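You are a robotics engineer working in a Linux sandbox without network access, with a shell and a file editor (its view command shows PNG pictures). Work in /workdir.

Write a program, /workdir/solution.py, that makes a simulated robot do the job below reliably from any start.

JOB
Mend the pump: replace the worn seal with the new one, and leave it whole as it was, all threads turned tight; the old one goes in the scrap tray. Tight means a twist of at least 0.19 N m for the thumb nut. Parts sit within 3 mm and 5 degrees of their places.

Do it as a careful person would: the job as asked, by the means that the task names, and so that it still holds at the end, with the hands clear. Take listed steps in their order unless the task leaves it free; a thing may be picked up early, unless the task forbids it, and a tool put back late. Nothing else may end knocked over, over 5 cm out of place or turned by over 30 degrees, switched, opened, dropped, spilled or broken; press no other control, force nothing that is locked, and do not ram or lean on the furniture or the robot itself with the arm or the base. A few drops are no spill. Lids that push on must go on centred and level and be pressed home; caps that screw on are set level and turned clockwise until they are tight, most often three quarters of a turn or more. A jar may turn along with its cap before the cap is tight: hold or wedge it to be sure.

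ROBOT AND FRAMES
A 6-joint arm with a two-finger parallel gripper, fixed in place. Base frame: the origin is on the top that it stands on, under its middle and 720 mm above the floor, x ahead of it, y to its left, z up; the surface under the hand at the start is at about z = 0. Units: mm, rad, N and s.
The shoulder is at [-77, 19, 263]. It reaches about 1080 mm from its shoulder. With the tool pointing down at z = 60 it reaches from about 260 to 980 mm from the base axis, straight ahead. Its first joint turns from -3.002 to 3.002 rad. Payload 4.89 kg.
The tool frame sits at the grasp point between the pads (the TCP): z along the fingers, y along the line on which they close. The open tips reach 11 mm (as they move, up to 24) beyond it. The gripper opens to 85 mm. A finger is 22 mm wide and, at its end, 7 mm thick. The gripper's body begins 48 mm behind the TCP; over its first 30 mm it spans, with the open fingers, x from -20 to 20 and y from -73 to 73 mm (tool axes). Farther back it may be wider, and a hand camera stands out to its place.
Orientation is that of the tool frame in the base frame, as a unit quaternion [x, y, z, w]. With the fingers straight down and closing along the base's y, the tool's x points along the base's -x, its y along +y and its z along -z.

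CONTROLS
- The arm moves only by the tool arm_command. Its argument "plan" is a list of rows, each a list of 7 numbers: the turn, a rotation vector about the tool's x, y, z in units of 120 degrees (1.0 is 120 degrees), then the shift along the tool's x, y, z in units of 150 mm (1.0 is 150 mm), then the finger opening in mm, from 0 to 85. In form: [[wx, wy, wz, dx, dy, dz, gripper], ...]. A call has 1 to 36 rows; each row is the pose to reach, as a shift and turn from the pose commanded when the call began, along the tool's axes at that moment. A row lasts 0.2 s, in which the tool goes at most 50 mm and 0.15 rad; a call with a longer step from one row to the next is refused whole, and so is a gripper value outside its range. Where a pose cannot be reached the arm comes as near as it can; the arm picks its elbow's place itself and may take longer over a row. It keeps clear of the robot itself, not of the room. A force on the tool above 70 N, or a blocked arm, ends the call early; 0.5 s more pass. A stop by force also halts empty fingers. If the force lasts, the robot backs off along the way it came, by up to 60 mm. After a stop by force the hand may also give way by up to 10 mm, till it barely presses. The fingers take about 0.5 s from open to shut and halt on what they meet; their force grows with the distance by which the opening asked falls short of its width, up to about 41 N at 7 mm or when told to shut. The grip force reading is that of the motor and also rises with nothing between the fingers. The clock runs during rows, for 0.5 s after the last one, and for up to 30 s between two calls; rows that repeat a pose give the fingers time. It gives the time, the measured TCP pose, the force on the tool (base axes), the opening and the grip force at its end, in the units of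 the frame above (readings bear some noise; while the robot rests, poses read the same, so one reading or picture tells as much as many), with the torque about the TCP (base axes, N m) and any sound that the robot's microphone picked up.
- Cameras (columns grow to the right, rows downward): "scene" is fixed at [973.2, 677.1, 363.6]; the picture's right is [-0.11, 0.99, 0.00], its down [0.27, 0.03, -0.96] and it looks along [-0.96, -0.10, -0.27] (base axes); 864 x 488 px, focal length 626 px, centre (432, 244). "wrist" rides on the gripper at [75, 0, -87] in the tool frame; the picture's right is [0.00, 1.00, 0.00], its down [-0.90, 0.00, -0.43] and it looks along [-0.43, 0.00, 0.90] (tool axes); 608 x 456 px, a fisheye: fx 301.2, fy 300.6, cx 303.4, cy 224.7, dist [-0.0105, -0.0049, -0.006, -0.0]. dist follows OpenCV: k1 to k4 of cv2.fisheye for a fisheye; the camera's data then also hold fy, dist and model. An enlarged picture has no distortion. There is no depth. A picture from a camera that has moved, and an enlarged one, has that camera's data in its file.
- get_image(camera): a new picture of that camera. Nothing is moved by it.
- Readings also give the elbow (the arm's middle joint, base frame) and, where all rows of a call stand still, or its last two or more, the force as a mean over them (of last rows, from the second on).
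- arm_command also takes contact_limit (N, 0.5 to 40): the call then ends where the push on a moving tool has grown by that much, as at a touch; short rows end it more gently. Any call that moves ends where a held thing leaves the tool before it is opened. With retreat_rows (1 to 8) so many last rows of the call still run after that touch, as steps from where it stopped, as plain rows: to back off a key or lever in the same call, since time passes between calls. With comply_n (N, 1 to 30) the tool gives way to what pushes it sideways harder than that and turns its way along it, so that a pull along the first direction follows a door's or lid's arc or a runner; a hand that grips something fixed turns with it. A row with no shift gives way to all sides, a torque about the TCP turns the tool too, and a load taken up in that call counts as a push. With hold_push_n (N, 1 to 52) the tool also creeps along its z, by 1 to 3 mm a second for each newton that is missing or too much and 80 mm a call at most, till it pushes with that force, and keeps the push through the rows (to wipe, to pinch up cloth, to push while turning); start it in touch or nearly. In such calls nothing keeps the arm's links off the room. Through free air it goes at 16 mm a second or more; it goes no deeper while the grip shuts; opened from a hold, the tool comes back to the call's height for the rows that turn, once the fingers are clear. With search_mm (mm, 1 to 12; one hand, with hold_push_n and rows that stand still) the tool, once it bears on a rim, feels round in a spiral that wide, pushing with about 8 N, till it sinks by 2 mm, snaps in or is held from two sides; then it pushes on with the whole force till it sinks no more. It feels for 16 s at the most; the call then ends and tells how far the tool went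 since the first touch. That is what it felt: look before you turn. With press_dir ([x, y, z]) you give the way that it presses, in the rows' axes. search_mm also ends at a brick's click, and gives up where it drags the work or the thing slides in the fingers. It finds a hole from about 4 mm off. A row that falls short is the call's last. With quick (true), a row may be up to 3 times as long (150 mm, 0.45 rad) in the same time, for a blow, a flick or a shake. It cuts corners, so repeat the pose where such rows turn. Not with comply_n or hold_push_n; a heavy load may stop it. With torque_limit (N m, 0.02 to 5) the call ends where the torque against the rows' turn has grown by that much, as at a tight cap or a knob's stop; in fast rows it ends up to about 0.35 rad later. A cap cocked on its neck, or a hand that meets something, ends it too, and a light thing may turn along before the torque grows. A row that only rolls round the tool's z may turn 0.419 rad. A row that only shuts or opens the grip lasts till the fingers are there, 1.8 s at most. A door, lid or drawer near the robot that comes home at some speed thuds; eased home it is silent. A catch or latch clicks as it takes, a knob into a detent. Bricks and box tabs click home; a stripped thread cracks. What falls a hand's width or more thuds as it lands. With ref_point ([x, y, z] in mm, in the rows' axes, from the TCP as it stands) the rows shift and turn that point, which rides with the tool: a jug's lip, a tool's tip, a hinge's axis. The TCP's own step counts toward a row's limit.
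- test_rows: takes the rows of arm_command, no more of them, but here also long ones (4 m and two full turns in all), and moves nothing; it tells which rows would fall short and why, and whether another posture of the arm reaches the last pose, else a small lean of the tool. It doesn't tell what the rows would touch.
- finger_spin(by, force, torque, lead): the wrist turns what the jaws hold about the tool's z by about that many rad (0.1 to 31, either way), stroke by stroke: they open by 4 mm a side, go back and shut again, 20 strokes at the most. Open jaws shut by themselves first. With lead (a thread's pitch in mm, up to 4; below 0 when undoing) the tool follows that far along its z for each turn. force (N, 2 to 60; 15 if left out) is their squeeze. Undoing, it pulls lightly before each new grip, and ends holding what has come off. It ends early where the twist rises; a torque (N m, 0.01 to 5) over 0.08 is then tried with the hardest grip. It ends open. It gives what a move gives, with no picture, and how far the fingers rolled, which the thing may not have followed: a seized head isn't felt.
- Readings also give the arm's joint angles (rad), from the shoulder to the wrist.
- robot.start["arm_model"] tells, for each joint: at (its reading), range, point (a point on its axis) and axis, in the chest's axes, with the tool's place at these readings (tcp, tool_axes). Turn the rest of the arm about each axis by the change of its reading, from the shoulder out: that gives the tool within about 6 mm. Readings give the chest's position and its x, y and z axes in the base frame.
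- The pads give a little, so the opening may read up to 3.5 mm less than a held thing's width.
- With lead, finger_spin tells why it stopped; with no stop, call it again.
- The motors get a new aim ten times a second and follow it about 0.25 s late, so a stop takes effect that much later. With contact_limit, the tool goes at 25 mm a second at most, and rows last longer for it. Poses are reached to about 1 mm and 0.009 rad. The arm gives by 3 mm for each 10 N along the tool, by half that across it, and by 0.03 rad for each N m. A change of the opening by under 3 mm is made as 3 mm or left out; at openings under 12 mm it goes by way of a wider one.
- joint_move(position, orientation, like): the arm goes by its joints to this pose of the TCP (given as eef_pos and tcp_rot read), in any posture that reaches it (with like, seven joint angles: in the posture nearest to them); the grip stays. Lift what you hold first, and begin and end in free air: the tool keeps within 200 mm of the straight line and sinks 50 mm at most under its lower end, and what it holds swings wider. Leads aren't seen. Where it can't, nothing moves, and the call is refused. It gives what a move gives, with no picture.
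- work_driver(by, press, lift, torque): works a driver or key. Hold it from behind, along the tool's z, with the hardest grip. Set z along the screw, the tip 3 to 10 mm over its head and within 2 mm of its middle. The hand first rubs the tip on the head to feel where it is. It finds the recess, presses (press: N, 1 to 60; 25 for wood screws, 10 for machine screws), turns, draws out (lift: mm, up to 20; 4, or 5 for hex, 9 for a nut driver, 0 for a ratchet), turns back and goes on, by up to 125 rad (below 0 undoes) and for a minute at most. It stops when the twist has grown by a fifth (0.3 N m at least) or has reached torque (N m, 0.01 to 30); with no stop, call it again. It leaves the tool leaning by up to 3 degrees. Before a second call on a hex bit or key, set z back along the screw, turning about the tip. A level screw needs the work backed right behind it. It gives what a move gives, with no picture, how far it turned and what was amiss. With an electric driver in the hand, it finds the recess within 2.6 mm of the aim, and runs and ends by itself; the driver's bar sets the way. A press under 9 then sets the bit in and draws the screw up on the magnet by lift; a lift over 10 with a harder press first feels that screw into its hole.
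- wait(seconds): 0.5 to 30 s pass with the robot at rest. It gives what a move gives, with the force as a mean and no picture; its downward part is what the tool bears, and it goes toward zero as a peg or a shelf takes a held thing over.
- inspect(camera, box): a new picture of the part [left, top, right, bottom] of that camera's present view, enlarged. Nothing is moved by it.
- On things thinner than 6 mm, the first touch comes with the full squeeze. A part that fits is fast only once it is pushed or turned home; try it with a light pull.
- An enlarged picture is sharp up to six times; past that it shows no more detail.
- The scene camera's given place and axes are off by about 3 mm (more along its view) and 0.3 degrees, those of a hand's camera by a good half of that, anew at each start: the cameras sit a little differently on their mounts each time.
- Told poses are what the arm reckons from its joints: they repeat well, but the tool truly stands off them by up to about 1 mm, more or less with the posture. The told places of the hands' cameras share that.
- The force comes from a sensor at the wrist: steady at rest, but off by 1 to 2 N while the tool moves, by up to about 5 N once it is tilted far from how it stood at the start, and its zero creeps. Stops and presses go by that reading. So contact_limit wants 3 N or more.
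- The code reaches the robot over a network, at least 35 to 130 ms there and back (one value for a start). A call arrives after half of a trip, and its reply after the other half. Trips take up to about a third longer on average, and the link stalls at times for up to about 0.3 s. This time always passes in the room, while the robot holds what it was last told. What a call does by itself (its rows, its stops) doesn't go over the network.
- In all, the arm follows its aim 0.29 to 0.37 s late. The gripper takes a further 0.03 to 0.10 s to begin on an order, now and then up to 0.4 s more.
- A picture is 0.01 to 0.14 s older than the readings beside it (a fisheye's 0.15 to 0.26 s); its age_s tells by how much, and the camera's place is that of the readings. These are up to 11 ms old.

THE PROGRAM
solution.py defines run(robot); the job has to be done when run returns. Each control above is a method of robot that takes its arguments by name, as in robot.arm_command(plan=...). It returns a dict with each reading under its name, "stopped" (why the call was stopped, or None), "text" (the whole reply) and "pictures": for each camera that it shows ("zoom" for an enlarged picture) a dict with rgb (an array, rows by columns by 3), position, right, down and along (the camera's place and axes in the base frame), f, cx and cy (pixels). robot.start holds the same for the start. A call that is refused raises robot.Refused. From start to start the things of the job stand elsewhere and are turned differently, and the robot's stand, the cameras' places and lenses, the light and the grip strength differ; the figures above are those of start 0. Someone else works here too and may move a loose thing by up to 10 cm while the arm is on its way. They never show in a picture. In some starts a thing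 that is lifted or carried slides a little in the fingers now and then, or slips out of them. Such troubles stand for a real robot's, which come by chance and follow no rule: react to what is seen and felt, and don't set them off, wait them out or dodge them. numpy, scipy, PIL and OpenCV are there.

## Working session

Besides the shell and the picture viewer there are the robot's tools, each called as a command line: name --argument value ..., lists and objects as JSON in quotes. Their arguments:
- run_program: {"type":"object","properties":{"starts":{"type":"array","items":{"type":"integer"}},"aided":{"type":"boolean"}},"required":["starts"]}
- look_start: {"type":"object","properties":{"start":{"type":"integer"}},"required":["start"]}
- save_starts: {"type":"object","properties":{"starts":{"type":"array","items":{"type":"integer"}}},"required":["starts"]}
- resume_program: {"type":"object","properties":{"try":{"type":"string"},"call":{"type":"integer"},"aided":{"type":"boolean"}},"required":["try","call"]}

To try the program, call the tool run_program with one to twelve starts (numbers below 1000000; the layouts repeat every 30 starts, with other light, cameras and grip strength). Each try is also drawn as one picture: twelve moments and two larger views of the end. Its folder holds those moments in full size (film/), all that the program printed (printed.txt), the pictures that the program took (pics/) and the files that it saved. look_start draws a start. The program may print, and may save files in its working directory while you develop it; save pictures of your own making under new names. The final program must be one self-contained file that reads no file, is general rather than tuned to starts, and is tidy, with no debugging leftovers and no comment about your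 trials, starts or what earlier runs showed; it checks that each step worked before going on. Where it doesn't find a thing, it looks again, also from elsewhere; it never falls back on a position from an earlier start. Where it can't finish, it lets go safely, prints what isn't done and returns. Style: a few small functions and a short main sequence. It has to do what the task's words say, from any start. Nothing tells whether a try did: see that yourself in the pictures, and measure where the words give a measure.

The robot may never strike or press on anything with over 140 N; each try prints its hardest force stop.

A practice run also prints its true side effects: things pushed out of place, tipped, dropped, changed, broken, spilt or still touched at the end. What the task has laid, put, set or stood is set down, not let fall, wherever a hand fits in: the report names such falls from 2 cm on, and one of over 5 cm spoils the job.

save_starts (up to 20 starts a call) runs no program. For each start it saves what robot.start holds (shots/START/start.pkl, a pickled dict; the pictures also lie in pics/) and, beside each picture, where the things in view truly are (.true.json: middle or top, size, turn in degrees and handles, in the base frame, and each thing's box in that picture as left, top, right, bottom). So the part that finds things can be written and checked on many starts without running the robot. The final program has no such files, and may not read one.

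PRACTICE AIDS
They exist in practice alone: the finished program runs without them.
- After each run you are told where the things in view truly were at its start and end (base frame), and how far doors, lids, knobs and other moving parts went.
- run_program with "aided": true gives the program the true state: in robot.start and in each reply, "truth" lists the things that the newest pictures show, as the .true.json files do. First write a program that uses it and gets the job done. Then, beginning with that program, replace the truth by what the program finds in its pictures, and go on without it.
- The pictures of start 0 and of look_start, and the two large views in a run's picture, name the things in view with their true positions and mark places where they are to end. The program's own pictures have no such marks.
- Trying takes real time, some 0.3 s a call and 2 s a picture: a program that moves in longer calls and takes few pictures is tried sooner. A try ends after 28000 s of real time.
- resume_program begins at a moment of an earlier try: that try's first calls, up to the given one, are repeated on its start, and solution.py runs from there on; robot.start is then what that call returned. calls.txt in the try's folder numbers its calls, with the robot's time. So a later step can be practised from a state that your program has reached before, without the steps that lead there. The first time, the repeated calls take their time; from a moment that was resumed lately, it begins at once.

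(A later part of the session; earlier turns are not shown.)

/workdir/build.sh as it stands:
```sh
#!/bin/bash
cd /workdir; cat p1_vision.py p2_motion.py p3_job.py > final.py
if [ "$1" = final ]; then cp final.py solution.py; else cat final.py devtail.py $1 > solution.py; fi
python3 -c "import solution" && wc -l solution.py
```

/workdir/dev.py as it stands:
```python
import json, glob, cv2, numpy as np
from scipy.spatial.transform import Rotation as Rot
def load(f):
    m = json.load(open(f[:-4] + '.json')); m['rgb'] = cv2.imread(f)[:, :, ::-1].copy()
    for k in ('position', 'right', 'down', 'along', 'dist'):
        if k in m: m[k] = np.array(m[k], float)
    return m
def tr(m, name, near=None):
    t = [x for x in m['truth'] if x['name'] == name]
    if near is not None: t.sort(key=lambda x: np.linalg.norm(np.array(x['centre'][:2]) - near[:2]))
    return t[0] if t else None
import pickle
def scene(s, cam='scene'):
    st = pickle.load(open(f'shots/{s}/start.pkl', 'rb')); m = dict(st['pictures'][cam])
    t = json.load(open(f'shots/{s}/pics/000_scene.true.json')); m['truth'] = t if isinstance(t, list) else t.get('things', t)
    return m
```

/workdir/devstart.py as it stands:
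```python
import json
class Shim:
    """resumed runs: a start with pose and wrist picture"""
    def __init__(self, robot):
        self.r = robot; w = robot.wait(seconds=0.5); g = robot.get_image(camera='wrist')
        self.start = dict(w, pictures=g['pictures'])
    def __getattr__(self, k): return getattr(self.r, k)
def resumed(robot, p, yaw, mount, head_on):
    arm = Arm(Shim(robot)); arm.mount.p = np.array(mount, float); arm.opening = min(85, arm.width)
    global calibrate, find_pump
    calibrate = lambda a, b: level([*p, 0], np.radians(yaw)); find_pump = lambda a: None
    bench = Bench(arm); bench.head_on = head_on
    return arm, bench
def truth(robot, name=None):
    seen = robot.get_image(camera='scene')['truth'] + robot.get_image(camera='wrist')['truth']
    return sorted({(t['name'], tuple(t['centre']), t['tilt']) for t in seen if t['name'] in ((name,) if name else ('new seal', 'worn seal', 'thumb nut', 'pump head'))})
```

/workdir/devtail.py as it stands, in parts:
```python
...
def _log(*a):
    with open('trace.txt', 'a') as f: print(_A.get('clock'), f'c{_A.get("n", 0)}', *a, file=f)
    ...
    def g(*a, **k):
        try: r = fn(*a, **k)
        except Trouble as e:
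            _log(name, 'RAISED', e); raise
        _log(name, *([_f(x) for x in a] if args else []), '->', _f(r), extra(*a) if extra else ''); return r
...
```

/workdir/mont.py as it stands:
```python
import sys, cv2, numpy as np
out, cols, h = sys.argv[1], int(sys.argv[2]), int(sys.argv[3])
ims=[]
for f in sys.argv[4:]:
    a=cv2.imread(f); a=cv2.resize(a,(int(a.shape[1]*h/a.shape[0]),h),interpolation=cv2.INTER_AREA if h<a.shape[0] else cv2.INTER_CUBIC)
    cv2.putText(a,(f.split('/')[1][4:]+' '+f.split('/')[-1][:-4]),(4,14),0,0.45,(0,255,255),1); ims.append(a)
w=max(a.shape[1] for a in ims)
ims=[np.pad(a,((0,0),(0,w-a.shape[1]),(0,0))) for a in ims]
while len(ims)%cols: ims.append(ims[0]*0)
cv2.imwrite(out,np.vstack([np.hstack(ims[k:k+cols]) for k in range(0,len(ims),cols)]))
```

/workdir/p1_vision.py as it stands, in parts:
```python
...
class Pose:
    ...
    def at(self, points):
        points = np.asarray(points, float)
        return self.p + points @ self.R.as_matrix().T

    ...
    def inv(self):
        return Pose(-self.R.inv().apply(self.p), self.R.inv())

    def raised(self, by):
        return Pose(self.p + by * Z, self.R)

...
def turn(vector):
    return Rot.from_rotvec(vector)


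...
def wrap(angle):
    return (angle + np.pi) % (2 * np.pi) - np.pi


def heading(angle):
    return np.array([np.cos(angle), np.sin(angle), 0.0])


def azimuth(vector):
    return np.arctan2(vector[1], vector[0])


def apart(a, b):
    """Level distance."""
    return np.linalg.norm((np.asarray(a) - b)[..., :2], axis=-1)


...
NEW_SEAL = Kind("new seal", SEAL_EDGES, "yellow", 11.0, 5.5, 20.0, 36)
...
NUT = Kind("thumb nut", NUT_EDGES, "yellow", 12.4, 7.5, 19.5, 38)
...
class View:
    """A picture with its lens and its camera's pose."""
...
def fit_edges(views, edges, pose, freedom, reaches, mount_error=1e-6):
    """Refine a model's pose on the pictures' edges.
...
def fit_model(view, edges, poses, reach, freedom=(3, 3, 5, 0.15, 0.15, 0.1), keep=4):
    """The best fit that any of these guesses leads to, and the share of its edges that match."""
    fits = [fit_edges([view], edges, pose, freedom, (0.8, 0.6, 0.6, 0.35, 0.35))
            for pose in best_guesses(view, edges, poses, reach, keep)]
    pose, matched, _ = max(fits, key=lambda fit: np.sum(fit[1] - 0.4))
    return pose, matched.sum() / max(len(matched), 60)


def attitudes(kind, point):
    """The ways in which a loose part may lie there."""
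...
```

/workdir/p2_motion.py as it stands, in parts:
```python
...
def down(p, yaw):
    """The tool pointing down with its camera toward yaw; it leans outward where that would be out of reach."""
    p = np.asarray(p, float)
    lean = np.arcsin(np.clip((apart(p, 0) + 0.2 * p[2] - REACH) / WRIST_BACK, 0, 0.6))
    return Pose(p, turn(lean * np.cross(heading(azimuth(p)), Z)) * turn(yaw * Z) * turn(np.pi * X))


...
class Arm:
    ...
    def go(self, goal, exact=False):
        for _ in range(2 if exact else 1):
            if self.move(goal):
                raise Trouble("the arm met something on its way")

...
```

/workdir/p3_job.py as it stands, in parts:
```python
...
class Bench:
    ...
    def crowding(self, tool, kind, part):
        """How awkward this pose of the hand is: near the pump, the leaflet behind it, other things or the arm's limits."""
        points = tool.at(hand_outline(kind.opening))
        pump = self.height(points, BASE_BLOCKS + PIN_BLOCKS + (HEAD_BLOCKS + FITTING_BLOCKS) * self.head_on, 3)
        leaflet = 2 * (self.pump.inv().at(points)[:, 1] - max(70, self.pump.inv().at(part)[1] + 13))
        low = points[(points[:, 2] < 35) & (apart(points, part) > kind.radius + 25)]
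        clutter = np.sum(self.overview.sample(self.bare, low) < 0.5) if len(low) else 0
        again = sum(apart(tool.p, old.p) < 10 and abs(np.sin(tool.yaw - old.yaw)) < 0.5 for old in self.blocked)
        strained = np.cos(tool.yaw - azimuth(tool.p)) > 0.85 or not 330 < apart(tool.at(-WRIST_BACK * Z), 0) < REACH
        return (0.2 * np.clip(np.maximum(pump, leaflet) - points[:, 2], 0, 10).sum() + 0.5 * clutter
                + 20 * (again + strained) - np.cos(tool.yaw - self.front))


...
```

View /workdir/v/a.png

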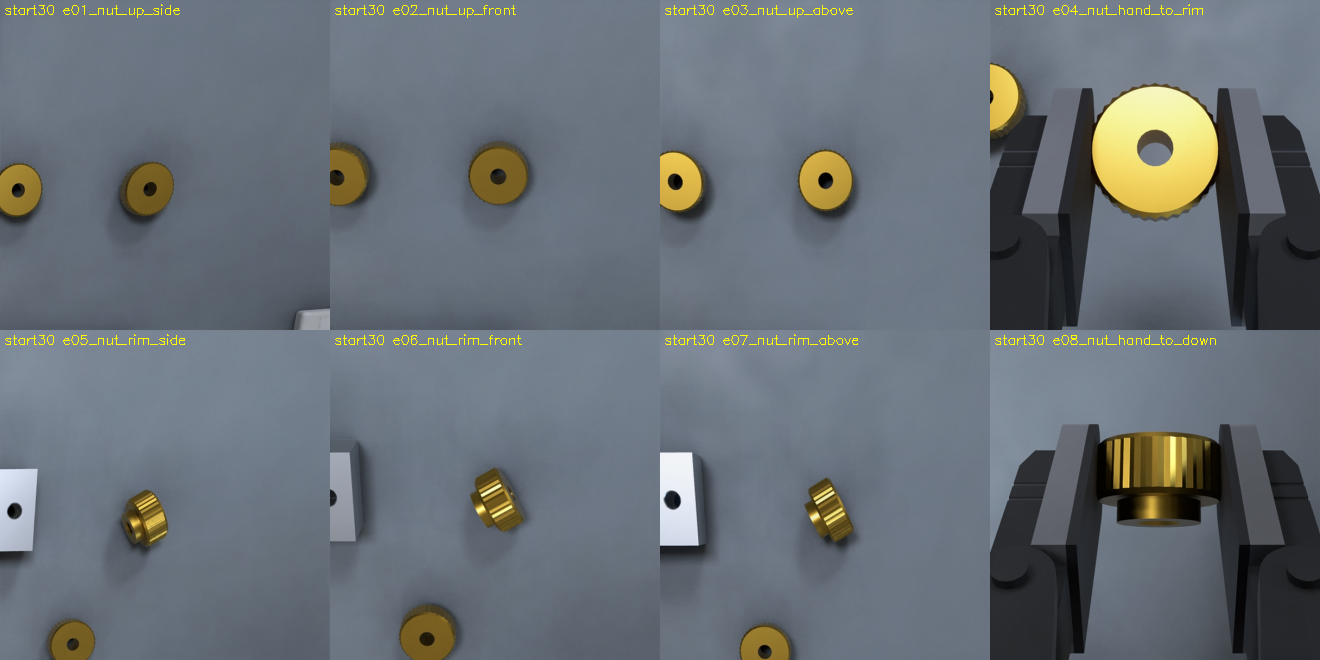

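```bash
cd /workdir && sed -i 's/not 330 < apart/not 420 < apart/' p3_job.py && cat > d3.py <<'E'
def run(robot):
    arm, bench = resumed(robot, (162.6, 615.1), 44.9, (76.7, 1.1, -89.4), False)
    def rows(goal):
        d = arm.pose.inv() * goal
        return [float(v) for v in (*d.R.as_rotvec() / np.radians(120), *d.p / 150, 38)]
    first = True
    for r in (400, 500, 600, 700, 850):
        p = r * heading(np.radians(65)) + 25 * Z
        arm.go(down(p + 110 * Z, bench.front))
        for sign in (1, -1):
            out = []
            for yaw in bench.front + np.arange(12) * np.pi / 6:
                t = down(p, yaw) * Pose(0 * Z, turn(sign * np.pi / 4 * Y))
                rep = robot.test_rows(plan=[rows(t.raised(100)), rows(t)])
                if first: print({k: v for k, v in rep.items()}); first = False
                txt = rep['text']
                w = apart(t.at(-240 * Z), 0)
                out.append(f'{np.degrees(wrap(yaw - azimuth(p))):.0f}/{w:.0f}')
                if 'short' in txt and 'no row' not in txt.lower(): print('   ', r, sign, out[-1], txt[:170].replace('\n', ' '))
            print(r, sign, ' '.join(out))
E
./build.sh "devstart.py d3.py"
```

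```text
978 solution.py
```

resume_program --try "014_start30" --call 200 --aided true

```text
start 30: the program ran to its end; ended at 336 s after 127 calls; force stops 0; side effects: none; picture: runs/017_start30/film.png
truly, at the start (base frame, mm): new seal middle [203.0, 595.0, 16.0], turned 133.0 degrees; pump head middle [163.0, 615.0, 62.0], turned 45.0 degrees; thumb nut middle [143.0, 595.0, 82.0], turned 45.0 degrees; thumb nut middle [182.0, 635.0, 82.0], turned 45.0 degrees; scrap top [332.0, 757.0, 4.0], turned 42.0 degrees; seal rest middle [50.0, 445.0, 7.0], turned 49.0 degrees; vacuum gauge middle [-122.0, 274.0, 27.0], turned 45.0 degrees
truly, at the end (base frame, mm): new seal middle [203.0, 595.0, 16.0], turned 133.0 degrees; pump head middle [346.0, 524.0, 12.0], turned 45.0 degrees; thumb nut middle [254.0, 524.0, 8.0], turned 38.0 degrees; thumb nut middle [207.0, 477.0, 8.0], turned 36.0 degrees; worn seal middle [335.0, 755.0, 10.0], turned 105.0 degrees; scrap top [332.0, 757.0, 4.0], turned 42.0 degrees; scrap tray middle [332.0, 757.0, 11.0], turned 42.0 degrees; leaflet middle [-13.0, 782.0, 133.0], turned 49.0 degrees
 the last pose)
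    700 -1 70/775 would fall short: row 1, 2 (row 1: joint 6 at its end (1 is at the shoulder); short by 3.0 mm and 1.1 rad; another posture of the arm reaches the last pose)
700 -1 -110/661 -80/748 -50/819 -20/861 10/868 40/837 70/775 100/691 130/605 160/544 -170/534 -140/580
    850 1 10/683 would fall short: row 1, 2 (row 1: joint 6 at its end (1 is at the shoulder); short by 2.0 mm and 0.332 rad; another posture of the arm reaches the last pose)
    850 1 40/728 would fall short: row 1, 2 (row 1: joint 6 at its end (1 is at the shoulder); short by 3.0 mm and 0.82 rad; another posture of the arm reaches the last pose)
    850 1 100/895 would fall short: row 1 (row 1: joint 3 at its end (1 is at the shoulder); short by 5.0 mm and 1.169 rad; another posture of the arm reaches the last pose)
    850 1 130/968 would fall short: row 1, 2 (row 1: joint 3 at its end (1 is at the shoulder); short by 6.0 mm and 1.274 rad; no clear posture reaches the last pose from here; it does wit
    850 1 160/1011 would fall short: row 1, 2 (row 1: joint 3 at its end (1 is at the shoulder); short by 6.0 mm and 0.977 rad; no clear posture reaches the last pose from here)
    850 1 -170/1018 would fall short: row 1, 2 (row 1: joint 3 at its end (1 is at the shoulder); short by 5.0 mm and 0.663 rad; no clear posture reaches the last pose from here)
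    850 1 -140/986 would fall short: row 1, 2 (row 1: joint 3 at its end (1 is at the shoulder); short by 4.0 mm and 0.349 rad; no clear posture reaches the last pose from here; it does wit
850 1 -110/922 -80/838 -50/752 -20/693 10/683 40/728 70/808 100/895 130/968 160/1011 -170/1018 -140/986
    850 -1 -50/968 would fall short: row 1, 2 (row 1: joint 3 at its end (1 is at the shoulder); short by 2.0 mm and 0.227 rad; no clear posture reaches the last pose from here; it does wit
    850 -1 -20/1011 would fall short: row 1, 2 (row 1: joint 3 at its end (1 is at the shoulder); short by 4.0 mm and 0.716 rad; no clear posture reaches the last pose from here)
    850 -1 10/1018 would fall short: row 1, 2 (row 1: joint 3 at its end (1 is at the shoulder); short by 6.0 mm and 1.187 rad; no clear posture reaches the last pose from here)
    850 -1 40/986 would fall short: row 1, 2 (row 1: joint 3 at its end (1 is at the shoulder); short by 7.0 mm and 1.676 rad; no clear posture reaches the last pose from here; it does wit
850 -1 -110/808 -80/895 -50/968 -20/1011 10/1018 40/986 70/922 100/838 130/752 160/693 -170/683 -140/728
```

```bash
cd /workdir && cut -c1-210 runs/017_start30/printed.txt | head -60
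```

```text
{'stopped': None, 'text': 'every row is in reach', 'every row is in reach': '', 'truth': [{'name': 'new seal', 'centre': [203.0, 595.0, 16.0], 'size': [22.0, 22.0, 11.0], 'yaw': 133.0, 'tilt': 0, 'foot_top_z': 
    400 1 -20/248 would fall short: row 1, 2 (row 1: the arm would meet the robot's body; short by 1.0 mm and 0.157 rad; no clear posture reaches the last pose from here; it does with the 
    400 1 10/235 would fall short: row 1, 2 (row 1: the arm would meet the robot's body; short by 4.0 mm and 0.89 rad; another posture of the arm reaches the last pose)
    400 1 40/291 would fall short: row 1, 2 (row 1: the arm would meet the robot's body; short by 5.0 mm and 1.414 rad; no clear posture reaches the last pose from here; it does with the 
    400 1 70/377 would fall short: row 1, 2 (row 1: the arm would meet the robot's body; short by 6.0 mm and 1.868 rad; another posture of the arm reaches the last pose)
400 1 -110/485 -80/407 -50/319 -20/248 10/235 40/291 70/377 100/461 130/525 160/562 -170/568 -140/541
    400 -1 10/568 would fall short: row 1, 2 (row 1: joint 6 at its end (1 is at the shoulder); short by 2.0 mm and 0.349 rad; another posture of the arm reaches the last pose)
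    400 -1 40/541 would fall short: row 1, 2 (row 1: joint 6 at its end (1 is at the shoulder); short by 3.0 mm and 0.716 rad; another posture of the arm reaches the last pose)
    400 -1 70/485 would fall short: row 1, 2 (row 1: joint 6 at its end (1 is at the shoulder); short by 4.0 mm and 1.082 rad; another posture of the arm reaches the last pose)
    400 -1 160/248 would fall short: row 1, 2 (row 1: the arm would meet the robot's body; short by 5.0 mm and 0.785 rad; no clear posture reaches the last pose from here; it does with the 
    400 -1 -170/235 would fall short: row 1, 2 (row 1: the arm would meet the robot's body; short by 4.0 mm and 0.524 rad; another posture of the arm reaches the last pose)
    400 -1 -140/291 would fall short: row 1, 2 (row 1: the arm would meet the robot's body; short by 2.0 mm and 0.192 rad; no clear posture reaches the last pose from here; it does with the 
400 -1 -110/377 -80/461 -50/525 -20/562 10/568 40/541 70/485 100/407 130/319 160/248 -170/235 -140/291
    500 1 10/334 would fall short: row 1, 2 (row 1: joint 6 at its end (1 is at the shoulder); short by 2.0 mm and 0.436 rad; no clear posture reaches the last pose from here; it does wit
    500 1 40/385 would fall short: row 1, 2 (row 1: joint 6 at its end (1 is at the shoulder); short by 4.0 mm and 0.977 rad; another posture of the arm reaches the last pose)
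    500 1 70/470 would fall short: row 1, 2 (row 1: joint 6 at its end (1 is at the shoulder); short by 5.0 mm and 1.501 rad; another posture of the arm reaches the last pose)
500 1 -110/581 -80/500 -50/412 -20/346 10/334 40/385 70/470 100/555 130/623 160/662 -170/668 -140/640
    500 -1 10/668 would fall short: row 1, 2 (row 1: joint 6 at its end (1 is at the shoulder); short by 3.0 mm and 0.314 rad; another posture of the arm reaches the last pose)
    500 -1 40/640 would fall short: row 1, 2 (row 1: joint 6 at its end (1 is at the shoulder); short by 3.0 mm and 0.698 rad; another posture of the arm reaches the last pose)
    500 -1 70/581 would fall short: row 1, 2 (row 1: joint 6 at its end (1 is at the shoulder); short by 4.0 mm and 1.1 rad; another posture of the arm reaches the last pose)
    500 -1 -170/334 would fall short: row 2 (row 2: the arm would meet the robot's body; short by 18.0 mm and 0.0 rad; no clear posture reaches the last pose from here; it does with the tool
500 -1 -110/470 -80/555 -50/623 -20/662 10/668 40/640 70/581 100/500 130/412 160/346 -170/334 -140/385
    600 1 10/434 would fall short: row 1, 2 (row 1: joint 6 at its end (1 is at the shoulder); short by 2.0 mm and 0.384 rad; another posture of the arm reaches the last pose)
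    600 1 40/482 would fall short: row 1, 2 (row 1: joint 6 at its end (1 is at the shoulder); short by 4.0 mm and 0.908 rad; another posture of the arm reaches the last pose)
    600 1 70/565 would fall short: row 1, 2 (row 1: joint 6 at its end (1 is at the shoulder); short by 5.0 mm and 1.431 rad; another posture of the arm reaches the last pose)
600 1 -110/677 -80/595 -50/508 -20/444 10/434 40/482 70/565 100/651 130/721 160/762 -170/768 -140/738
    600 -1 10/768 would fall short: row 1, 2 (row 1: joint 6 at its end (1 is at the shoulder); short by 2.0 mm and 0.297 rad; another posture of the arm reaches the last pose)
    600 -1 40/738 would fall short: row 1, 2 (row 1: joint 6 at its end (1 is at the shoulder); short by 3.0 mm and 0.698 rad; another posture of the arm reaches the last pose)
600 -1 -110/565 -80/651 -50/721 -20/762 10/768 40/738 70/677 100/595 130/508 160/444 -170/434 -140/482
    700 1 10/534 would fall short: row 1, 2 (row 1: joint 6 at its end (1 is at the shoulder); short by 2.0 mm and 0.367 rad; another posture of the arm reaches the last pose)
    700 1 40/580 would fall short: row 1, 2 (row 1: joint 6 at its end (1 is at the shoulder); short by 3.0 mm and 0.855 rad; another posture of the arm reaches the last pose)
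700 1 -110/775 -80/691 -50/605 -20/544 10/534 40/580 70/661 100/748 130/819 160/861 -170/868 -140/837
    700 -1 10/868 would fall short: row 1, 2 (row 1: joint 6 at its end (1 is at the shoulder); short by 1.0 mm and 0.297 rad; another posture of the arm reaches the last pose)
    700 -1 40/837 would fall short: row 1, 2 (row 1: joint 6 at its end (1 is at the shoulder); short by 3.0 mm and 0.698 rad; another posture of the arm reaches the last pose)
    700 -1 70/775 would fall short: row 1, 2 (row 1: joint 6 at its end (1 is at the shoulder); short by 3.0 mm and 1.1 rad; another posture of the arm reaches the last pose)
700 -1 -110/661 -80/748 -50/819 -20/861 10/868 40/837 70/775 100/691 130/605 160/544 -170/534 -140/580
    850 1 10/683 would fall short: row 1, 2 (row 1: joint 6 at its end (1 is at the shoulder); short by 2.0 mm and 0.332 rad; another posture of the arm reaches the last pose)
    850 1 40/728 would fall short: row 1, 2 (row 1: joint 6 at its end (1 is at the shoulder); short by 3.0 mm and 0.82 rad; another posture of the arm reaches the last pose)
    850 1 100/895 would fall short: row 1 (row 1: joint 3 at its end (1 is at the shoulder); short by 5.0 mm and 1.169 rad; another posture of the arm reaches the last pose)
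    850 1 130/968 would fall short: row 1, 2 (row 1: joint 3 at its end (1 is at the shoulder); short by 6.0 mm and 1.274 rad; no clear posture reaches the last pose from here; it does wit
    850 1 160/1011 would fall short: row 1, 2 (row 1: joint 3 at its end (1 is at the shoulder); short by 6.0 mm and 0.977 rad; no clear posture reaches the last pose from here)
    850 1 -170/1018 would fall short: row 1, 2 (row 1: joint 3 at its end (1 is at the shoulder); short by 5.0 mm and 0.663 rad; no clear posture reaches the last pose from here)
    850 1 -140/986 would fall short: row 1, 2 (row 1: joint 3 at its end (1 is at the shoulder); short by 4.0 mm and 0.349 rad; no clear posture reaches the last pose from here; it does wit
850 1 -110/922 -80/838 -50/752 -20/693 10/683 40/728 70/808 100/895 130/968 160/1011 -170/1018 -140/986
    850 -1 -50/968 would fall short: row 1, 2 (row 1: joint 3 at its end (1 is at the shoulder); short by 2.0 mm and 0.227 rad; no clear posture reaches the last pose from here; it does wit
    850 -1 -20/1011 would fall short: row 1, 2 (row 1: joint 3 at its end (1 is at the shoulder); short by 4.0 mm and 0.716 rad; no clear posture reaches the last pose from here)
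    850 -1 10/1018 would fall short: row 1, 2 (row 1: joint 3 at its end (1 is at the shoulder); short by 6.0 mm and 1.187 rad; no clear posture reaches the last pose from here)
    850 -1 40/986 would fall short: row 1, 2 (row 1: joint 3 at its end (1 is at the shoulder); short by 7.0 mm and 1.676 rad; no clear posture reaches the last pose from here; it does wit
850 -1 -110/808 -80/895 -50/968 -20/1011 10/1018 40/986 70/922 100/838 130/752 160/693 -170/683 -140/728
```

```bash
cd /workdir && sed -i 's/not 420 < apart/not 400 < apart/' p3_job.py && ./build.sh "devstart.py d2.py"
```

```text
994 solution.py
```

resume_program --try "014_start30" --call 200 --aided true

```text
start 30: the program crashed; ended at 421 s after 69 calls; force stops 0; side effects: none; picture: runs/018_start30/film.png
truly, at the start (base frame, mm): new seal middle [203.0, 595.0, 16.0], turned 133.0 degrees; pump head middle [163.0, 615.0, 62.0], turned 45.0 degrees; thumb nut middle [143.0, 595.0, 82.0], turned 45.0 degrees; thumb nut middle [182.0, 635.0, 82.0], turned 45.0 degrees; scrap top [332.0, 757.0, 4.0], turned 42.0 degrees; seal rest middle [50.0, 445.0, 7.0], turned 49.0 degrees; vacuum gauge middle [-122.0, 274.0, 27.0], turned 45.0 degrees
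truly, at the end (base frame, mm): 
Traceback (most recent call last):
  File "solution.py", line 992, in run
    part = _A['at']; part.p[:2] = survey(robot, arm, bench, kind, part, f'{name}_{tag}')[:2]
                                  ~~~~~~^^^^^^^^^^^^^^^^^^^^^^^^^^^^^^^^^^^^^^^^^^^^^^^^
  File "solution.py", line 975, in survey
    t = min((a for a in t if a['name'] == kind.name), key=lambda a: apart(np.array(a['centre']), part.p))
ValueError: min() iterable argument is empty
```

```bash
cd /workdir && cut -c1-230 runs/018_start30/trace.txt; python3 mont.py v/a.png 4 330 runs/018_start30/e*.png
```

```text
327.9 c6 nut_up expected <[207.  477.    7.5] y0.0 t0.0> true [207.0, 477.0, 8.0] 0 [0.0, 15.0]
330.8 c8 choose_grasp  thumb nut <[207.  477.    7.5] y0.0 t180.0> -> <[195.8 480.   25.7] y-15.1 t135.0> 
341.1 c13 grip_on  thumb nut <[207.  477.    7.5] y0.0 t180.0> -> None 
344.9 c15 held <[-4.6 -0.1 21.6] y-20.4 t45.1> 134.93739178422075 24.5
357.7 c20    ! eef_pos: [256.4, 463.2, 24.6] | ft_force: [-1.7, 4.8, 3.4] | ft_torque: [-0.45, 0.13, -0.41] | gripper_width: 24.5 | grip_force: 41.0 | stopped in row 13: the force on the tool changed by as much as was asked; the c
360.3 c22 set_down  [274.  457.9   0. ] -> None 
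373.6 c29 nut_rim expected <[274.2 458.2  12.5] y-105.2 t90.0> true [275.0, 461.0, 13.0] 90 [-4.0, 29.0]
376.4 c31 choose_grasp  thumb nut <[275.  461.   12.4] y-105.2 t90.0> -> <[286.2 457.9  25.8] y164.7 t135.0> 
390.4 c37 grip_on  thumb nut <[275.  461.   12.4] y-105.2 t90.0> -> None 
394.3 c39 held <[-1.1  0.1 17.9] y-159.6 t134.9> 45.13474229769298 24.8
405.0 c43    ! eef_pos: [193.2, 481.7, 24.6] | ft_force: [-1.1, 5.3, 3.6] | ft_torque: [-0.5, 0.21, -0.46] | gripper_width: 24.8 | grip_force: 40.4 | stopped in row 13: the force on the tool changed by as much as was asked; the co
407.6 c45 set_down  [206.2 477.8   0. ] -> None 
```

View /workdir/v/a.png

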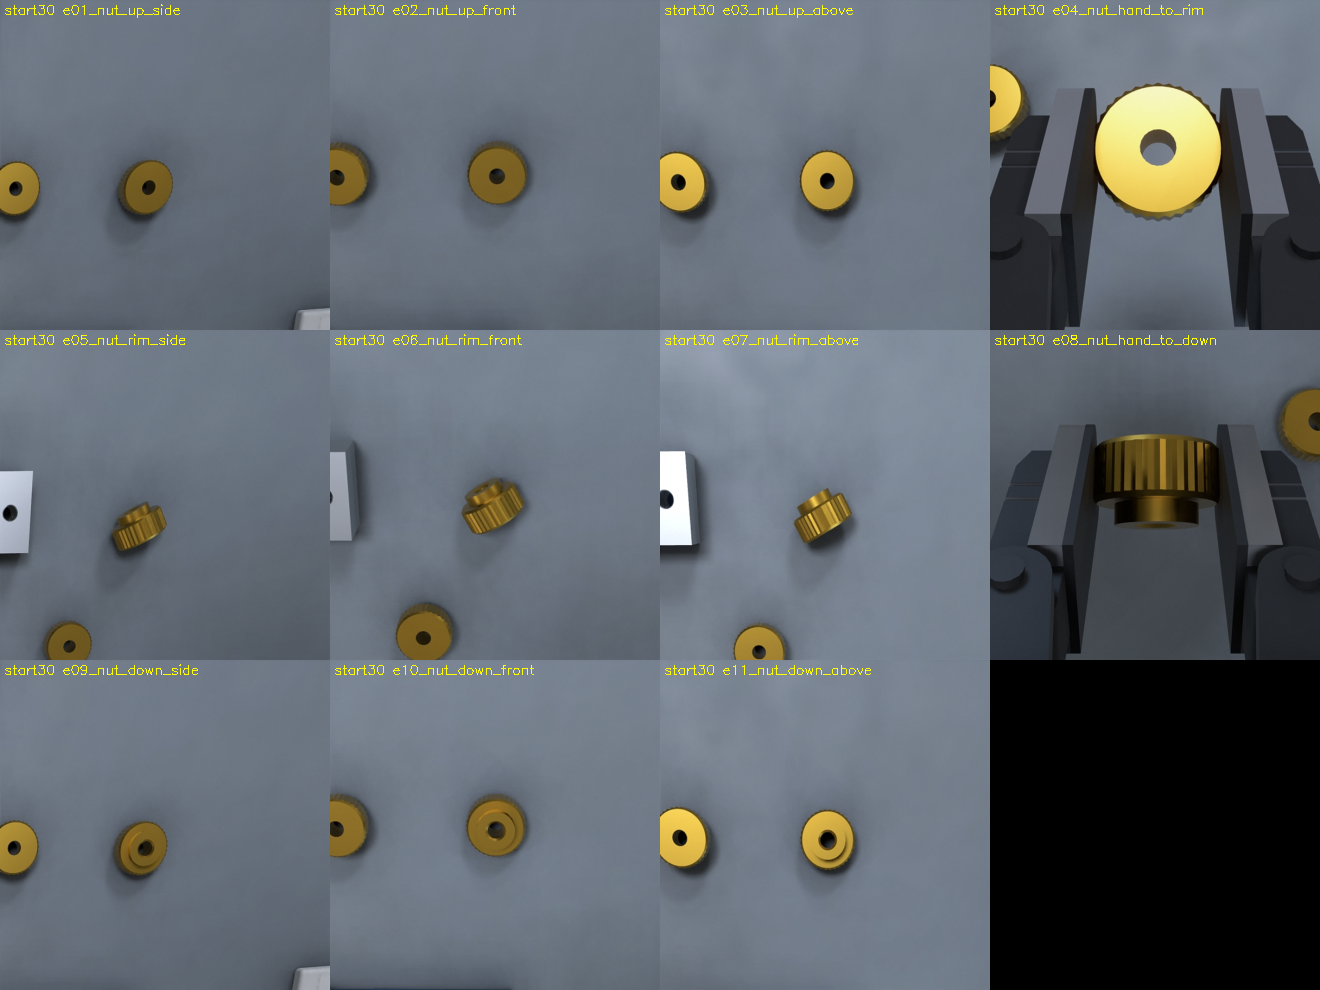

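```bash
cd /workdir && python3 - <<'E'
s=open('d2.py').read()
s=s.replace("""    t = min((a for a in t if a['name'] == kind.name), key=lambda a: apart(np.array(a['centre']), part.p))
""","""    t = t + robot.get_image(camera='wrist')['truth'] + robot.get_image(camera='scene')['truth']
    t = [a for a in t if a['name'] == kind.name and apart(np.array(a['centre']), part.p) < 30]
    if not t: _log(tag, 'no truth'); return part.p
    t = t[0]
""")
open('d2.py','w').write(s)
E
./build.sh "devstart.py d2.py"
```

```text
997 solution.py
```

resume_program --try "014_start30" --call 200 --aided true

```text
start 30: the program ran to its end; ended at 706 s after 272 calls; force stops 0; side effects: none; picture: runs/019_start30/film.png
truly, at the start (base frame, mm): new seal middle [203.0, 595.0, 16.0], turned 133.0 degrees; pump head middle [163.0, 615.0, 62.0], turned 45.0 degrees; thumb nut middle [143.0, 595.0, 82.0], turned 45.0 degrees; thumb nut middle [182.0, 635.0, 82.0], turned 45.0 degrees; scrap top [332.0, 757.0, 4.0], turned 42.0 degrees; seal rest middle [50.0, 445.0, 7.0], turned 49.0 degrees; vacuum gauge middle [-122.0, 274.0, 27.0], turned 45.0 degrees
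truly, at the end (base frame, mm): new seal middle [298.0, 581.0, 6.0], turned -74.0 degrees; pump head middle [346.0, 524.0, 12.0], turned 45.0 degrees; thumb nut middle [254.0, 524.0, 8.0], turned 38.0 degrees; thumb nut middle [208.0, 475.0, 8.0], turned 33.0 degrees; worn seal middle [335.0, 755.0, 10.0], turned 105.0 degrees; scrap top [332.0, 757.0, 4.0], turned 42.0 degrees; scrap tray middle [332.0, 757.0, 11.0], turned 42.0 degrees; leaflet middle [-13.0, 782.0, 133.0], turned 49.0 degrees; seal rest middle [50.0, 445.0, 7.0], turned 49.0 degrees
```

```bash
cd /workdir && grep -v grip_on runs/019_start30/trace.txt | cut -c1-170; python3 mont.py v/a.png 4 300 runs/019_start30/e{12,16,20,21,22,23,24,25,26,27,28,29,30,31,32,35}*.png
```

```text
327.9 c6 nut_up expected <[207.  477.    7.5] y0.0 t0.0> true [207.0, 477.0, 8.0] 0 [0.0, 15.0]
331.0 c8 choose_grasp  thumb nut <[207.  477.    7.5] y0.0 t180.0> -> <[195.8 480.   25.7] y-15.1 t135.0> 
345.2 c15 held <[-5.4  0.  20.7] y-21.3 t45.3> 134.71924852340968 24.5
357.7 c20    ! eef_pos: [257.7, 454.8, 24.6] | ft_force: [-1.0, 5.6, 2.5] | ft_torque: [-0.67, 0.09, -0.56] | gripper_width: 24.5 | grip_force: 41.1 | stopped in row 12: 
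360.3 c22 set_down  [275.5 459.3   0. ] -> None 
372.8 c29 nut_rim expected <[275.5 459.5  13.8] y-74.1 t89.8> true [275.0, 459.0, 13.0] 90 [-5.0, 30.0]
375.7 c31 choose_grasp  thumb nut <[275.  459.   12.4] y-74.1 t89.8> -> <[286.2 462.   25.8] y-164.9 t135.1> 
392.8 c39 held <[-1.5  0.2 18.7] y-159.1 t135.3> 44.68049432933822 24.0
404.3 c43    ! eef_pos: [192.8, 480.9, 24.9] | ft_force: [-0.9, 4.6, 2.8] | ft_torque: [-0.44, 0.14, -0.39] | gripper_width: 24.0 | grip_force: 40.5 | stopped in row 13: 
406.9 c45 set_down  [206.2 477.8   0. ] -> None 
420.2 c52 nut_down no truth
423.1 c54 choose_grasp  thumb nut <[206.6 477.4   7.5] y0.0 t180.0> -> <[195.5 480.4  25.7] y-15.1 t135.0> 
437.2 c61 held <[-4.4  0.6 20.9] y-21.1 t44.9> 135.14825017134248 24.5
449.9 c66    ! eef_pos: [257.9, 454.2, 24.7] | ft_force: [-0.2, 5.6, 3.4] | ft_torque: [-0.67, 0.19, -0.52] | gripper_width: 24.5 | grip_force: 40.7 | stopped in row 13: 
452.5 c68 set_down  [275.5 459.3   0. ] -> None 
464.9 c75 nut_rim2 expected <[275.1 459.3  13.1] y-74.9 t89.9> true [275.0, 458.0, 13.0] 90 [-5.0, 30.0]
467.9 c77 choose_grasp  thumb nut <[275.  458.   12.4] y-74.9 t89.9> -> <[286.2 461.   25.8] y-165.1 t135.0> 
485.2 c85 held <[-0.8 -0.2 17.2] y-158.7 t135.3> 44.74057179717161 24.5
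496.7 c89    ! eef_pos: [196.2, 480.0, 24.6] | ft_force: [-0.7, 4.0, 4.9] | ft_torque: [-0.38, 0.33, -0.36] | gripper_width: 24.5 | grip_force: 41.2 | stopped in row 12: 
499.3 c91 set_down  [207.6 476.4   0. ] -> None 
512.5 c98 nut_up2 expected <[208.4 476.4  12.9] y-30.8 t0.0> true [208.0, 475.0, 8.0] 0 [0.0, 15.0]
521.5 c104 seal_up expected <[203.  595.   15.5] y0.0 t0.0> true [203.0, 595.0, 16.0] 0 [10.0, 21.0]
525.0 c106 choose_grasp  new seal <[203.  595.   15.5] y0.0 t180.0> -> <[211.4 586.6  35.7] y134.9 t135.0> 
543.9 c114 held <[-5.1 -0.3 22.6] y125.0 t44.9> 135.05041185397866 22.0
554.5 c118    ! eef_pos: [257.6, 456.1, 25.0] | ft_force: [-0.6, 5.3, 3.6] | ft_torque: [-0.67, 0.24, -0.49] | gripper_width: 22.0 | grip_force: 40.8 | stopped in row 12:
557.1 c120 set_down  [276.9 460.8   0. ] -> None 
569.6 c127 seal_rim expected <[276.6 460.9  12.6] y104.8 t90.1> true [278.0, 455.0, 11.0] 90 [-4.0, 26.0]
572.5 c129 choose_grasp  new seal <[278. 455.  11.] y104.8 t90.1> -> <[289.5 458.1  25.7] y-165.1 t135.0> 
589.6 c137 held <[-2.1  0.3 18.5] y54.7 t135.0> 45.007768487407645 22.0
602.9 c142    ! eef_pos: [294.5, 573.9, 24.9] | ft_force: [1.6, -2.3, -1.6] | ft_torque: [0.43, 0.31, -0.08] | gripper_width: 22.0 | grip_force: 40.9 | stopped in row 12:
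605.5 c144 set_down  [284.2 583.8   0. ] -> None 
614.2 c150 seal_down expected <[284.  584.   13.4] y-90.1 t0.3> true [290.0, 573.0, 6.0] 180 [0.0, 11.0]
617.2 c152 choose_grasp  new seal <[290.  573.    5.5] y0.0 t180.0> -> <[286.9 584.5  25.7] y-75.1 t135.0> 
631.2 c159 held <[-5.8  0.1 23.5] y-79.8 t45.2> 134.82753580044374 21.5
643.3 c164    ! eef_pos: [255.4, 464.3, 25.0] | ft_force: [-1.4, 3.9, 4.2] | ft_torque: [-0.36, 0.22, -0.33] | gripper_width: 21.5 | grip_force: 40.9 | stopped in row 13:
646.0 c166 set_down  [275.5 459.3   0. ] -> None 
659.2 c173 seal_rim2 expected <[275.5 459.1  12.4] y-104.5 t89.9> true [275.0, 458.0, 11.0] 90 [-3.0, 26.0]
662.2 c175 choose_grasp  new seal <[275. 458.  11.] y-104.5 t89.9> -> <[286.5 455.   25.8] y165.5 t135.1> 
680.1 c183 held <[-1.8  0.  18.3] y-100.7 t135.2> 44.81067026058145 21.5
693.9 c188    ! eef_pos: [301.2, 579.8, 24.8] | ft_force: [2.0, -4.0, -1.6] | ft_torque: [0.52, 0.4, -0.36] | gripper_width: 21.5 | grip_force: 40.8 | stopped in row 12: 
696.5 c190 set_down  [287.  583.8   0. ] -> None 
706.0 c196 seal_up2 expected <[287.5 583.5  13. ] y89.4 t0.2> true [298.0, 581.0, 6.0] 0 [0.0, 11.0]
```

View /workdir/v/a.png

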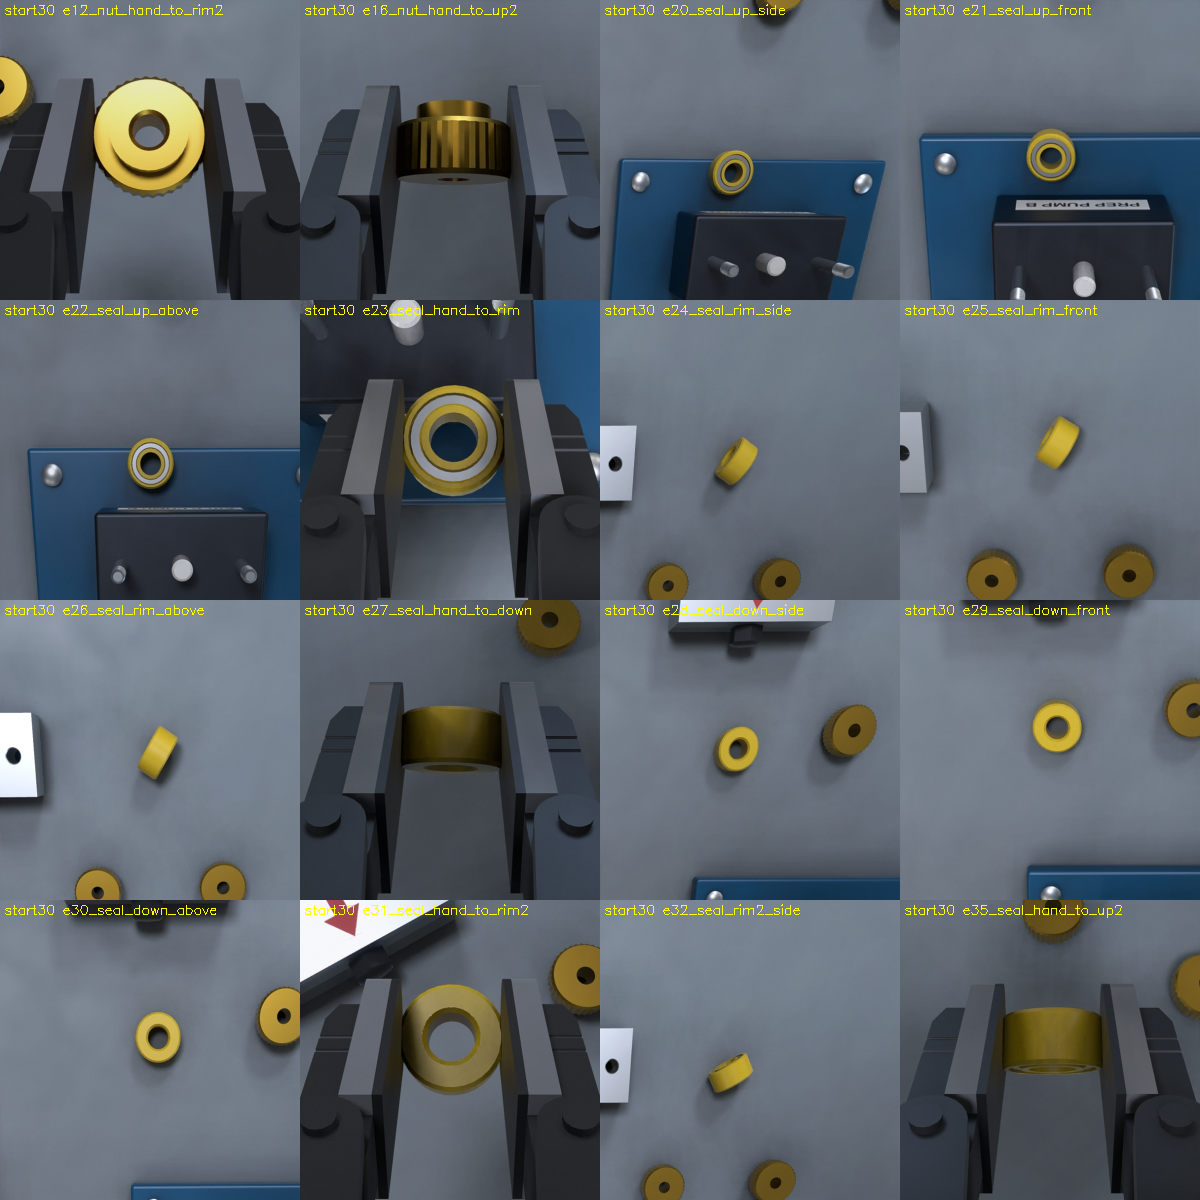

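```bash
cd /workdir; cat > t8.py <<'E'
from dev import *
from p1_vision import *
import time
np.set_printoptions(precision=1, suppress=True, linewidth=200)
def view(m): return View(m, Pose(np.array(m['tcp']), Rot.from_quat(m['quat'])) * Pose(np.array(m['mount']), Rot.from_quat(m['mountq'])))
TRUE = {'nut_up': (207,477,7.5), 'nut_rim': (275,459,12.5), 'nut_down': (206.6,477.4,7.5), 'nut_rim2': (275,458,12.5), 'nut_up2': (208,475,7.5), 'seal_up': (203,595,15.5), 'seal_rim': (278,455,11), 'seal_down': (290,573,5.5), 'seal_rim2': (275,458,11), 'seal_up2': (298,581,5.5)}
if __name__ == '__main__':
  for f in sorted(glob.glob('runs/019_start30/e*.png')):
    tag = f.split('/')[-1][4:-4]; m = load(f); v = view(m)
    kind = NUT if 'nut' in tag else NEW_SEAL; other = NEW_SEAL if kind is NUT else NUT
    if 'hand' in tag: continue
    c = np.array(TRUE[tag.rsplit('_', 1)[0]], float); g = c + [2, -1.5, 0]; g[2] = kind.half + 10 * (c[2] > 15)
    t0 = time.time(); p, q = fit_model(v, kind.edges, attitudes(kind, g), 8); t0 = time.time() - t0
    line = f'{tag:18} err {p.p - c} tilt {np.degrees(p.tilt):5.1f} az {np.degrees(azimuth(p.axis)):5.0f} q {q:.2f} t {t0:.2f} |'
    for flip in (0, np.pi):
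        pp, mm, _ = fit_edges([v], kind.edges, fit_model(v, kind.edges, [Pose(g, turn(flip * X))], 8, (3,3,5,0,0,0))[0], (1,1,1,0,0,0), (.35,))
        line += f' flip{flip:.0f}: {np.sum(mm - .4):4.0f} {mm.mean():.2f}'
    p, q = fit_model(v, other.edges, attitudes(other, g), 8)
    print(line, f'| other tilt {np.degrees(p.tilt):.0f} q {q:.2f}')
E
python3 t8.py; python3 t1.py | tail -30
```

```text
nut_up_side        err [ 2.1 -0.6  1.3] tilt   1.5 az   -65 q 0.97 t 0.31 | flip0:   73 0.94 flip3:  -19 0.31 | other tilt 173 q 0.25
nut_up_front       err [ 2.1 -1.   1.3] tilt   0.9 az   152 q 0.95 t 0.23 | flip0:   72 0.95 flip3:   -4 0.38 | other tilt 88 q 0.24
nut_up_above       err [ 1.3 -0.1  0.4] tilt   6.6 az   -42 q 0.99 t 0.20 | flip0:   71 0.99 flip3:  -38 0.20 | other tilt 37 q 0.18
nut_rim_side       err [ 2.  -1.  -1.1] tilt  90.3 az  -165 q 0.54 t 0.22 | flip0:  -16 0.28 flip3:  -47 0.18 | other tilt 66 q 0.31
nut_rim_front      err [1.7 0.2 0.8] tilt  89.9 az  -166 q 0.77 t 0.22 | flip0:  -15 0.29 flip3:  -35 0.23 | other tilt 2 q 0.32
nut_rim_above      err [-2.6  0.3  0.1] tilt  65.0 az   -70 q 0.33 t 0.20 | flip0:   -7 0.34 flip3:  -26 0.26 | other tilt 40 q 0.33
nut_down_side      err [2.4 0.4 1.9] tilt 177.1 az    33 q 0.63 t 0.22 | flip0:   35 0.66 flip3:   30 0.54 | other tilt 28 q 0.22
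nut_down_front     err [ 3.1 -0.8  1.3] tilt 176.7 az   -33 q 0.68 t 0.23 | flip0:   38 0.69 flip3:   39 0.58 | other tilt 41 q 0.31
nut_down_above     err [ 2.4 -0.3 -2.2] tilt   7.1 az   -16 q 1.00 t 0.20 | flip0:   72 1.00 flip3:   48 0.65 | other tilt 39 q 0.30
nut_rim2_side      err [ 2.2 -0.2  1.2] tilt  89.9 az    15 q 0.85 t 0.21 | flip0:  -22 0.24 flip3:  -44 0.19 | other tilt 18 q 0.29
nut_rim2_front     err [ 2.3 -0.3  1.4] tilt  89.9 az    14 q 0.81 t 0.23 | flip0:  -21 0.24 flip3:  -33 0.24 | other tilt 26 q 0.33
nut_rim2_above     err [2.  0.2 1.8] tilt  89.2 az    15 q 0.86 t 0.21 | flip0:   -9 0.32 flip3:  -27 0.26 | other tilt 42 q 0.31
nut_up2_side       err [ 2.5 -0.2  0.5] tilt   0.6 az   169 q 0.93 t 0.22 | flip0:   71 0.93 flip3:  -17 0.32 | other tilt 93 q 0.13
nut_up2_front      err [ 2.4 -0.8  1.2] tilt   1.8 az    87 q 0.94 t 0.23 | flip0:   69 0.93 flip3:   -1 0.40 | other tilt 90 q 0.04
nut_up2_above      err [ 1.3 -0.2  0.7] tilt   6.9 az   -23 q 1.00 t 0.20 | flip0:   72 1.00 flip3:  -37 0.21 | other tilt 25 q 0.19
seal_up_side       err [ 2.1 -0.7 -0.2] tilt   0.2 az   158 q 0.87 t 0.27 | flip0:   91 0.84 flip3:   50 0.86 | other tilt 26 q 0.56
seal_up_front      err [ 2.2 -0.7  0.7] tilt   0.2 az   -93 q 0.80 t 0.27 | flip0:   79 0.79 flip3:   57 0.93 | other tilt 21 q 0.48
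seal_up_above      err [ 2.  -0.5  1.4] tilt   0.6 az  -149 q 0.88 t 0.25 | flip0:   93 0.89 flip3:   58 1.00 | other tilt 40 q 0.32
seal_rim_side      err [ 1.4 -1.3 -2.7] tilt  92.1 az  -167 q 0.50 t 0.26 | flip0:  -53 0.14 flip3:  -32 0.11 | other tilt 89 q 0.40
seal_rim_front     err [-1.1 -0.4 -2.3] tilt  68.0 az  -166 q 0.22 t 0.26 | flip0:  -57 0.12 flip3:  -31 0.11 | other tilt 88 q 0.20
seal_rim_above     err [ 1.9  0.1 -0.1] tilt  93.6 az  -170 q 0.30 t 0.25 | flip0:  -59 0.09 flip3:  -26 0.13 | other tilt 96 q 0.28
seal_down_side     err [ 1.2 -0.9 -0.5] tilt 178.9 az  -116 q 0.93 t 0.27 | flip0:    4 0.42 flip3:   60 0.94 | other tilt 25 q 0.58
seal_down_front    err [ 1.8 -0.2 -0.5] tilt   1.0 az   -53 q 0.51 t 0.27 | flip0:   24 0.52 flip3:   63 1.00 | other tilt 22 q 0.52
seal_down_above    err [ 0.1 -0.4  3. ] tilt  16.8 az    -6 q 0.46 t 0.26 | flip0:  -16 0.32 flip3:   45 0.86 | other tilt 19 q 0.41
seal_rim2_side     err [ 2.1 -0.6 -0.1] tilt  87.6 az   -13 q 0.42 t 0.30 | flip0:  -59 0.12 flip3:  -29 0.14 | other tilt 89 q 0.32
seal_rim2_front    err [ 2.4  0.6 -0.2] tilt  90.4 az   169 q 0.49 t 0.27 | flip0:  -49 0.16 flip3:  -27 0.15 | other tilt 91 q 0.34
seal_rim2_above    err [ 1.6  0.1 -0.4] tilt  92.9 az   -10 q 0.26 t 0.25 | flip0:  -61 0.08 flip3:  -25 0.14 | other tilt 94 q 0.19
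seal_up2_side      err [ 1.4 -0.5  0. ] tilt   0.6 az   143 q 0.93 t 0.26 | flip0:  110 0.93 flip3:   58 0.93 | other tilt 24 q 0.55
seal_up2_front     err [ 1.9 -0.3  0.2] tilt   0.2 az   171 q 0.93 t 0.26 | flip0:  104 0.92 flip3:   64 1.00 | other tilt 22 q 0.45
seal_up2_above     err [0.1 0.4 4.6] tilt  16.1 az   -17 q 0.84 t 0.27 | flip0:   97 0.91 flip3:   57 0.99 | other tilt 18 q 0.43
runs/012_start1 pump [0.37 0.03 0.  ] 45.16 q 0.89 mount [ 74.64  -1.38 -85.18]
runs/012_start13 pump [ 0.24 -0.27 -0.  ] 44.88 q 0.91 mount [ 76.29   0.99 -87.8 ]
runs/012_start19 pump [-0.27  0.32 -0.  ] -90.2 q 0.87 mount [ 77.33  -0.89 -91.88]
runs/012_start2 pump [ 0.98 -0.65 -0.  ] 44.68 q 0.91 mount [ 77.74  -0.03 -88.5 ]
runs/012_start28 pump [-0.52  1.    0.  ] 45.39 q 0.89 mount [ 74.38  -0.39 -85.36]
runs/012_start4 pump [-0.18 -0.35  0.  ] -45.09 q 0.92 mount [ 73.68  -0.3  -86.73]
hand thumb nut         43 med [-0.15 -0.08 20.07 -0.55  0.01  0.97] sd [0.95 0.6  0.69 0.2  0.37 0.12] q 0.2 0.99
head_on                11 med [-0.13  0.06  0.31  0.23  0.02  0.91] sd [0.32 0.31 0.2  0.21 0.2  0.02] q 0.86 0.94
hand pump head         22 med [-0.05 -0.06  9.82  0.21 -0.09  0.84] sd [0.73 0.12 0.65 0.27 0.22 0.02] q 0.8 0.88
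worn_on                6 med [ 0.1  -0.02  0.16  0.7  -0.05  0.78] sd [0.25 0.24 0.09 0.27 0.21 0.02] q 0.76 0.81
hand worn seal         12 med [-0.85 -0.09 20.65  0.87 -0.03  0.85] sd [0.52 0.11 0.41 0.42 0.18 0.09] q 0.73 0.96
near_newseal           7 med [-0.11  0.15  0.19  0.19 -0.04  0.96] sd [ 1.58  2.71  1.38 17.7   2.92  0.34] q 0.0 0.98
cross near_newseal     7 med [ 0.    0.   -2.5  23.12  0.    0.49] sd [ 0.    0.    3.05 56.11  0.    0.18] q 0.0 0.54
hand new seal          11 med [-0.54 -0.05 20.91  0.67 -0.08  0.83] sd [1.39 0.99 1.4  0.33 1.33 0.22] q 0.16 0.95
seal_on                5 med [ 0.51  0.12  0.32  0.18 -0.03  0.8 ] sd [0.19 0.19 0.26 0.29 0.25 0.01] q 0.79 0.81
near_pumphead          5 med [-0.13 -0.03  0.3   0.25  0.26  0.92] sd [0.7  0.19 0.17 0.3  0.31 0.02] q 0.89 0.93
near_thumbnut          10 med [-0.13  0.02 -0.22 -0.5  -0.07  0.95] sd [0.68 0.42 0.23 0.26 0.42 0.01] q 0.92 0.97
cross near_thumbnut    10 med [  0.     0.     4.3  176.17   0.     0.29] sd [ 0.    0.    3.31 25.65  0.    0.09] q 0.06 0.46
```

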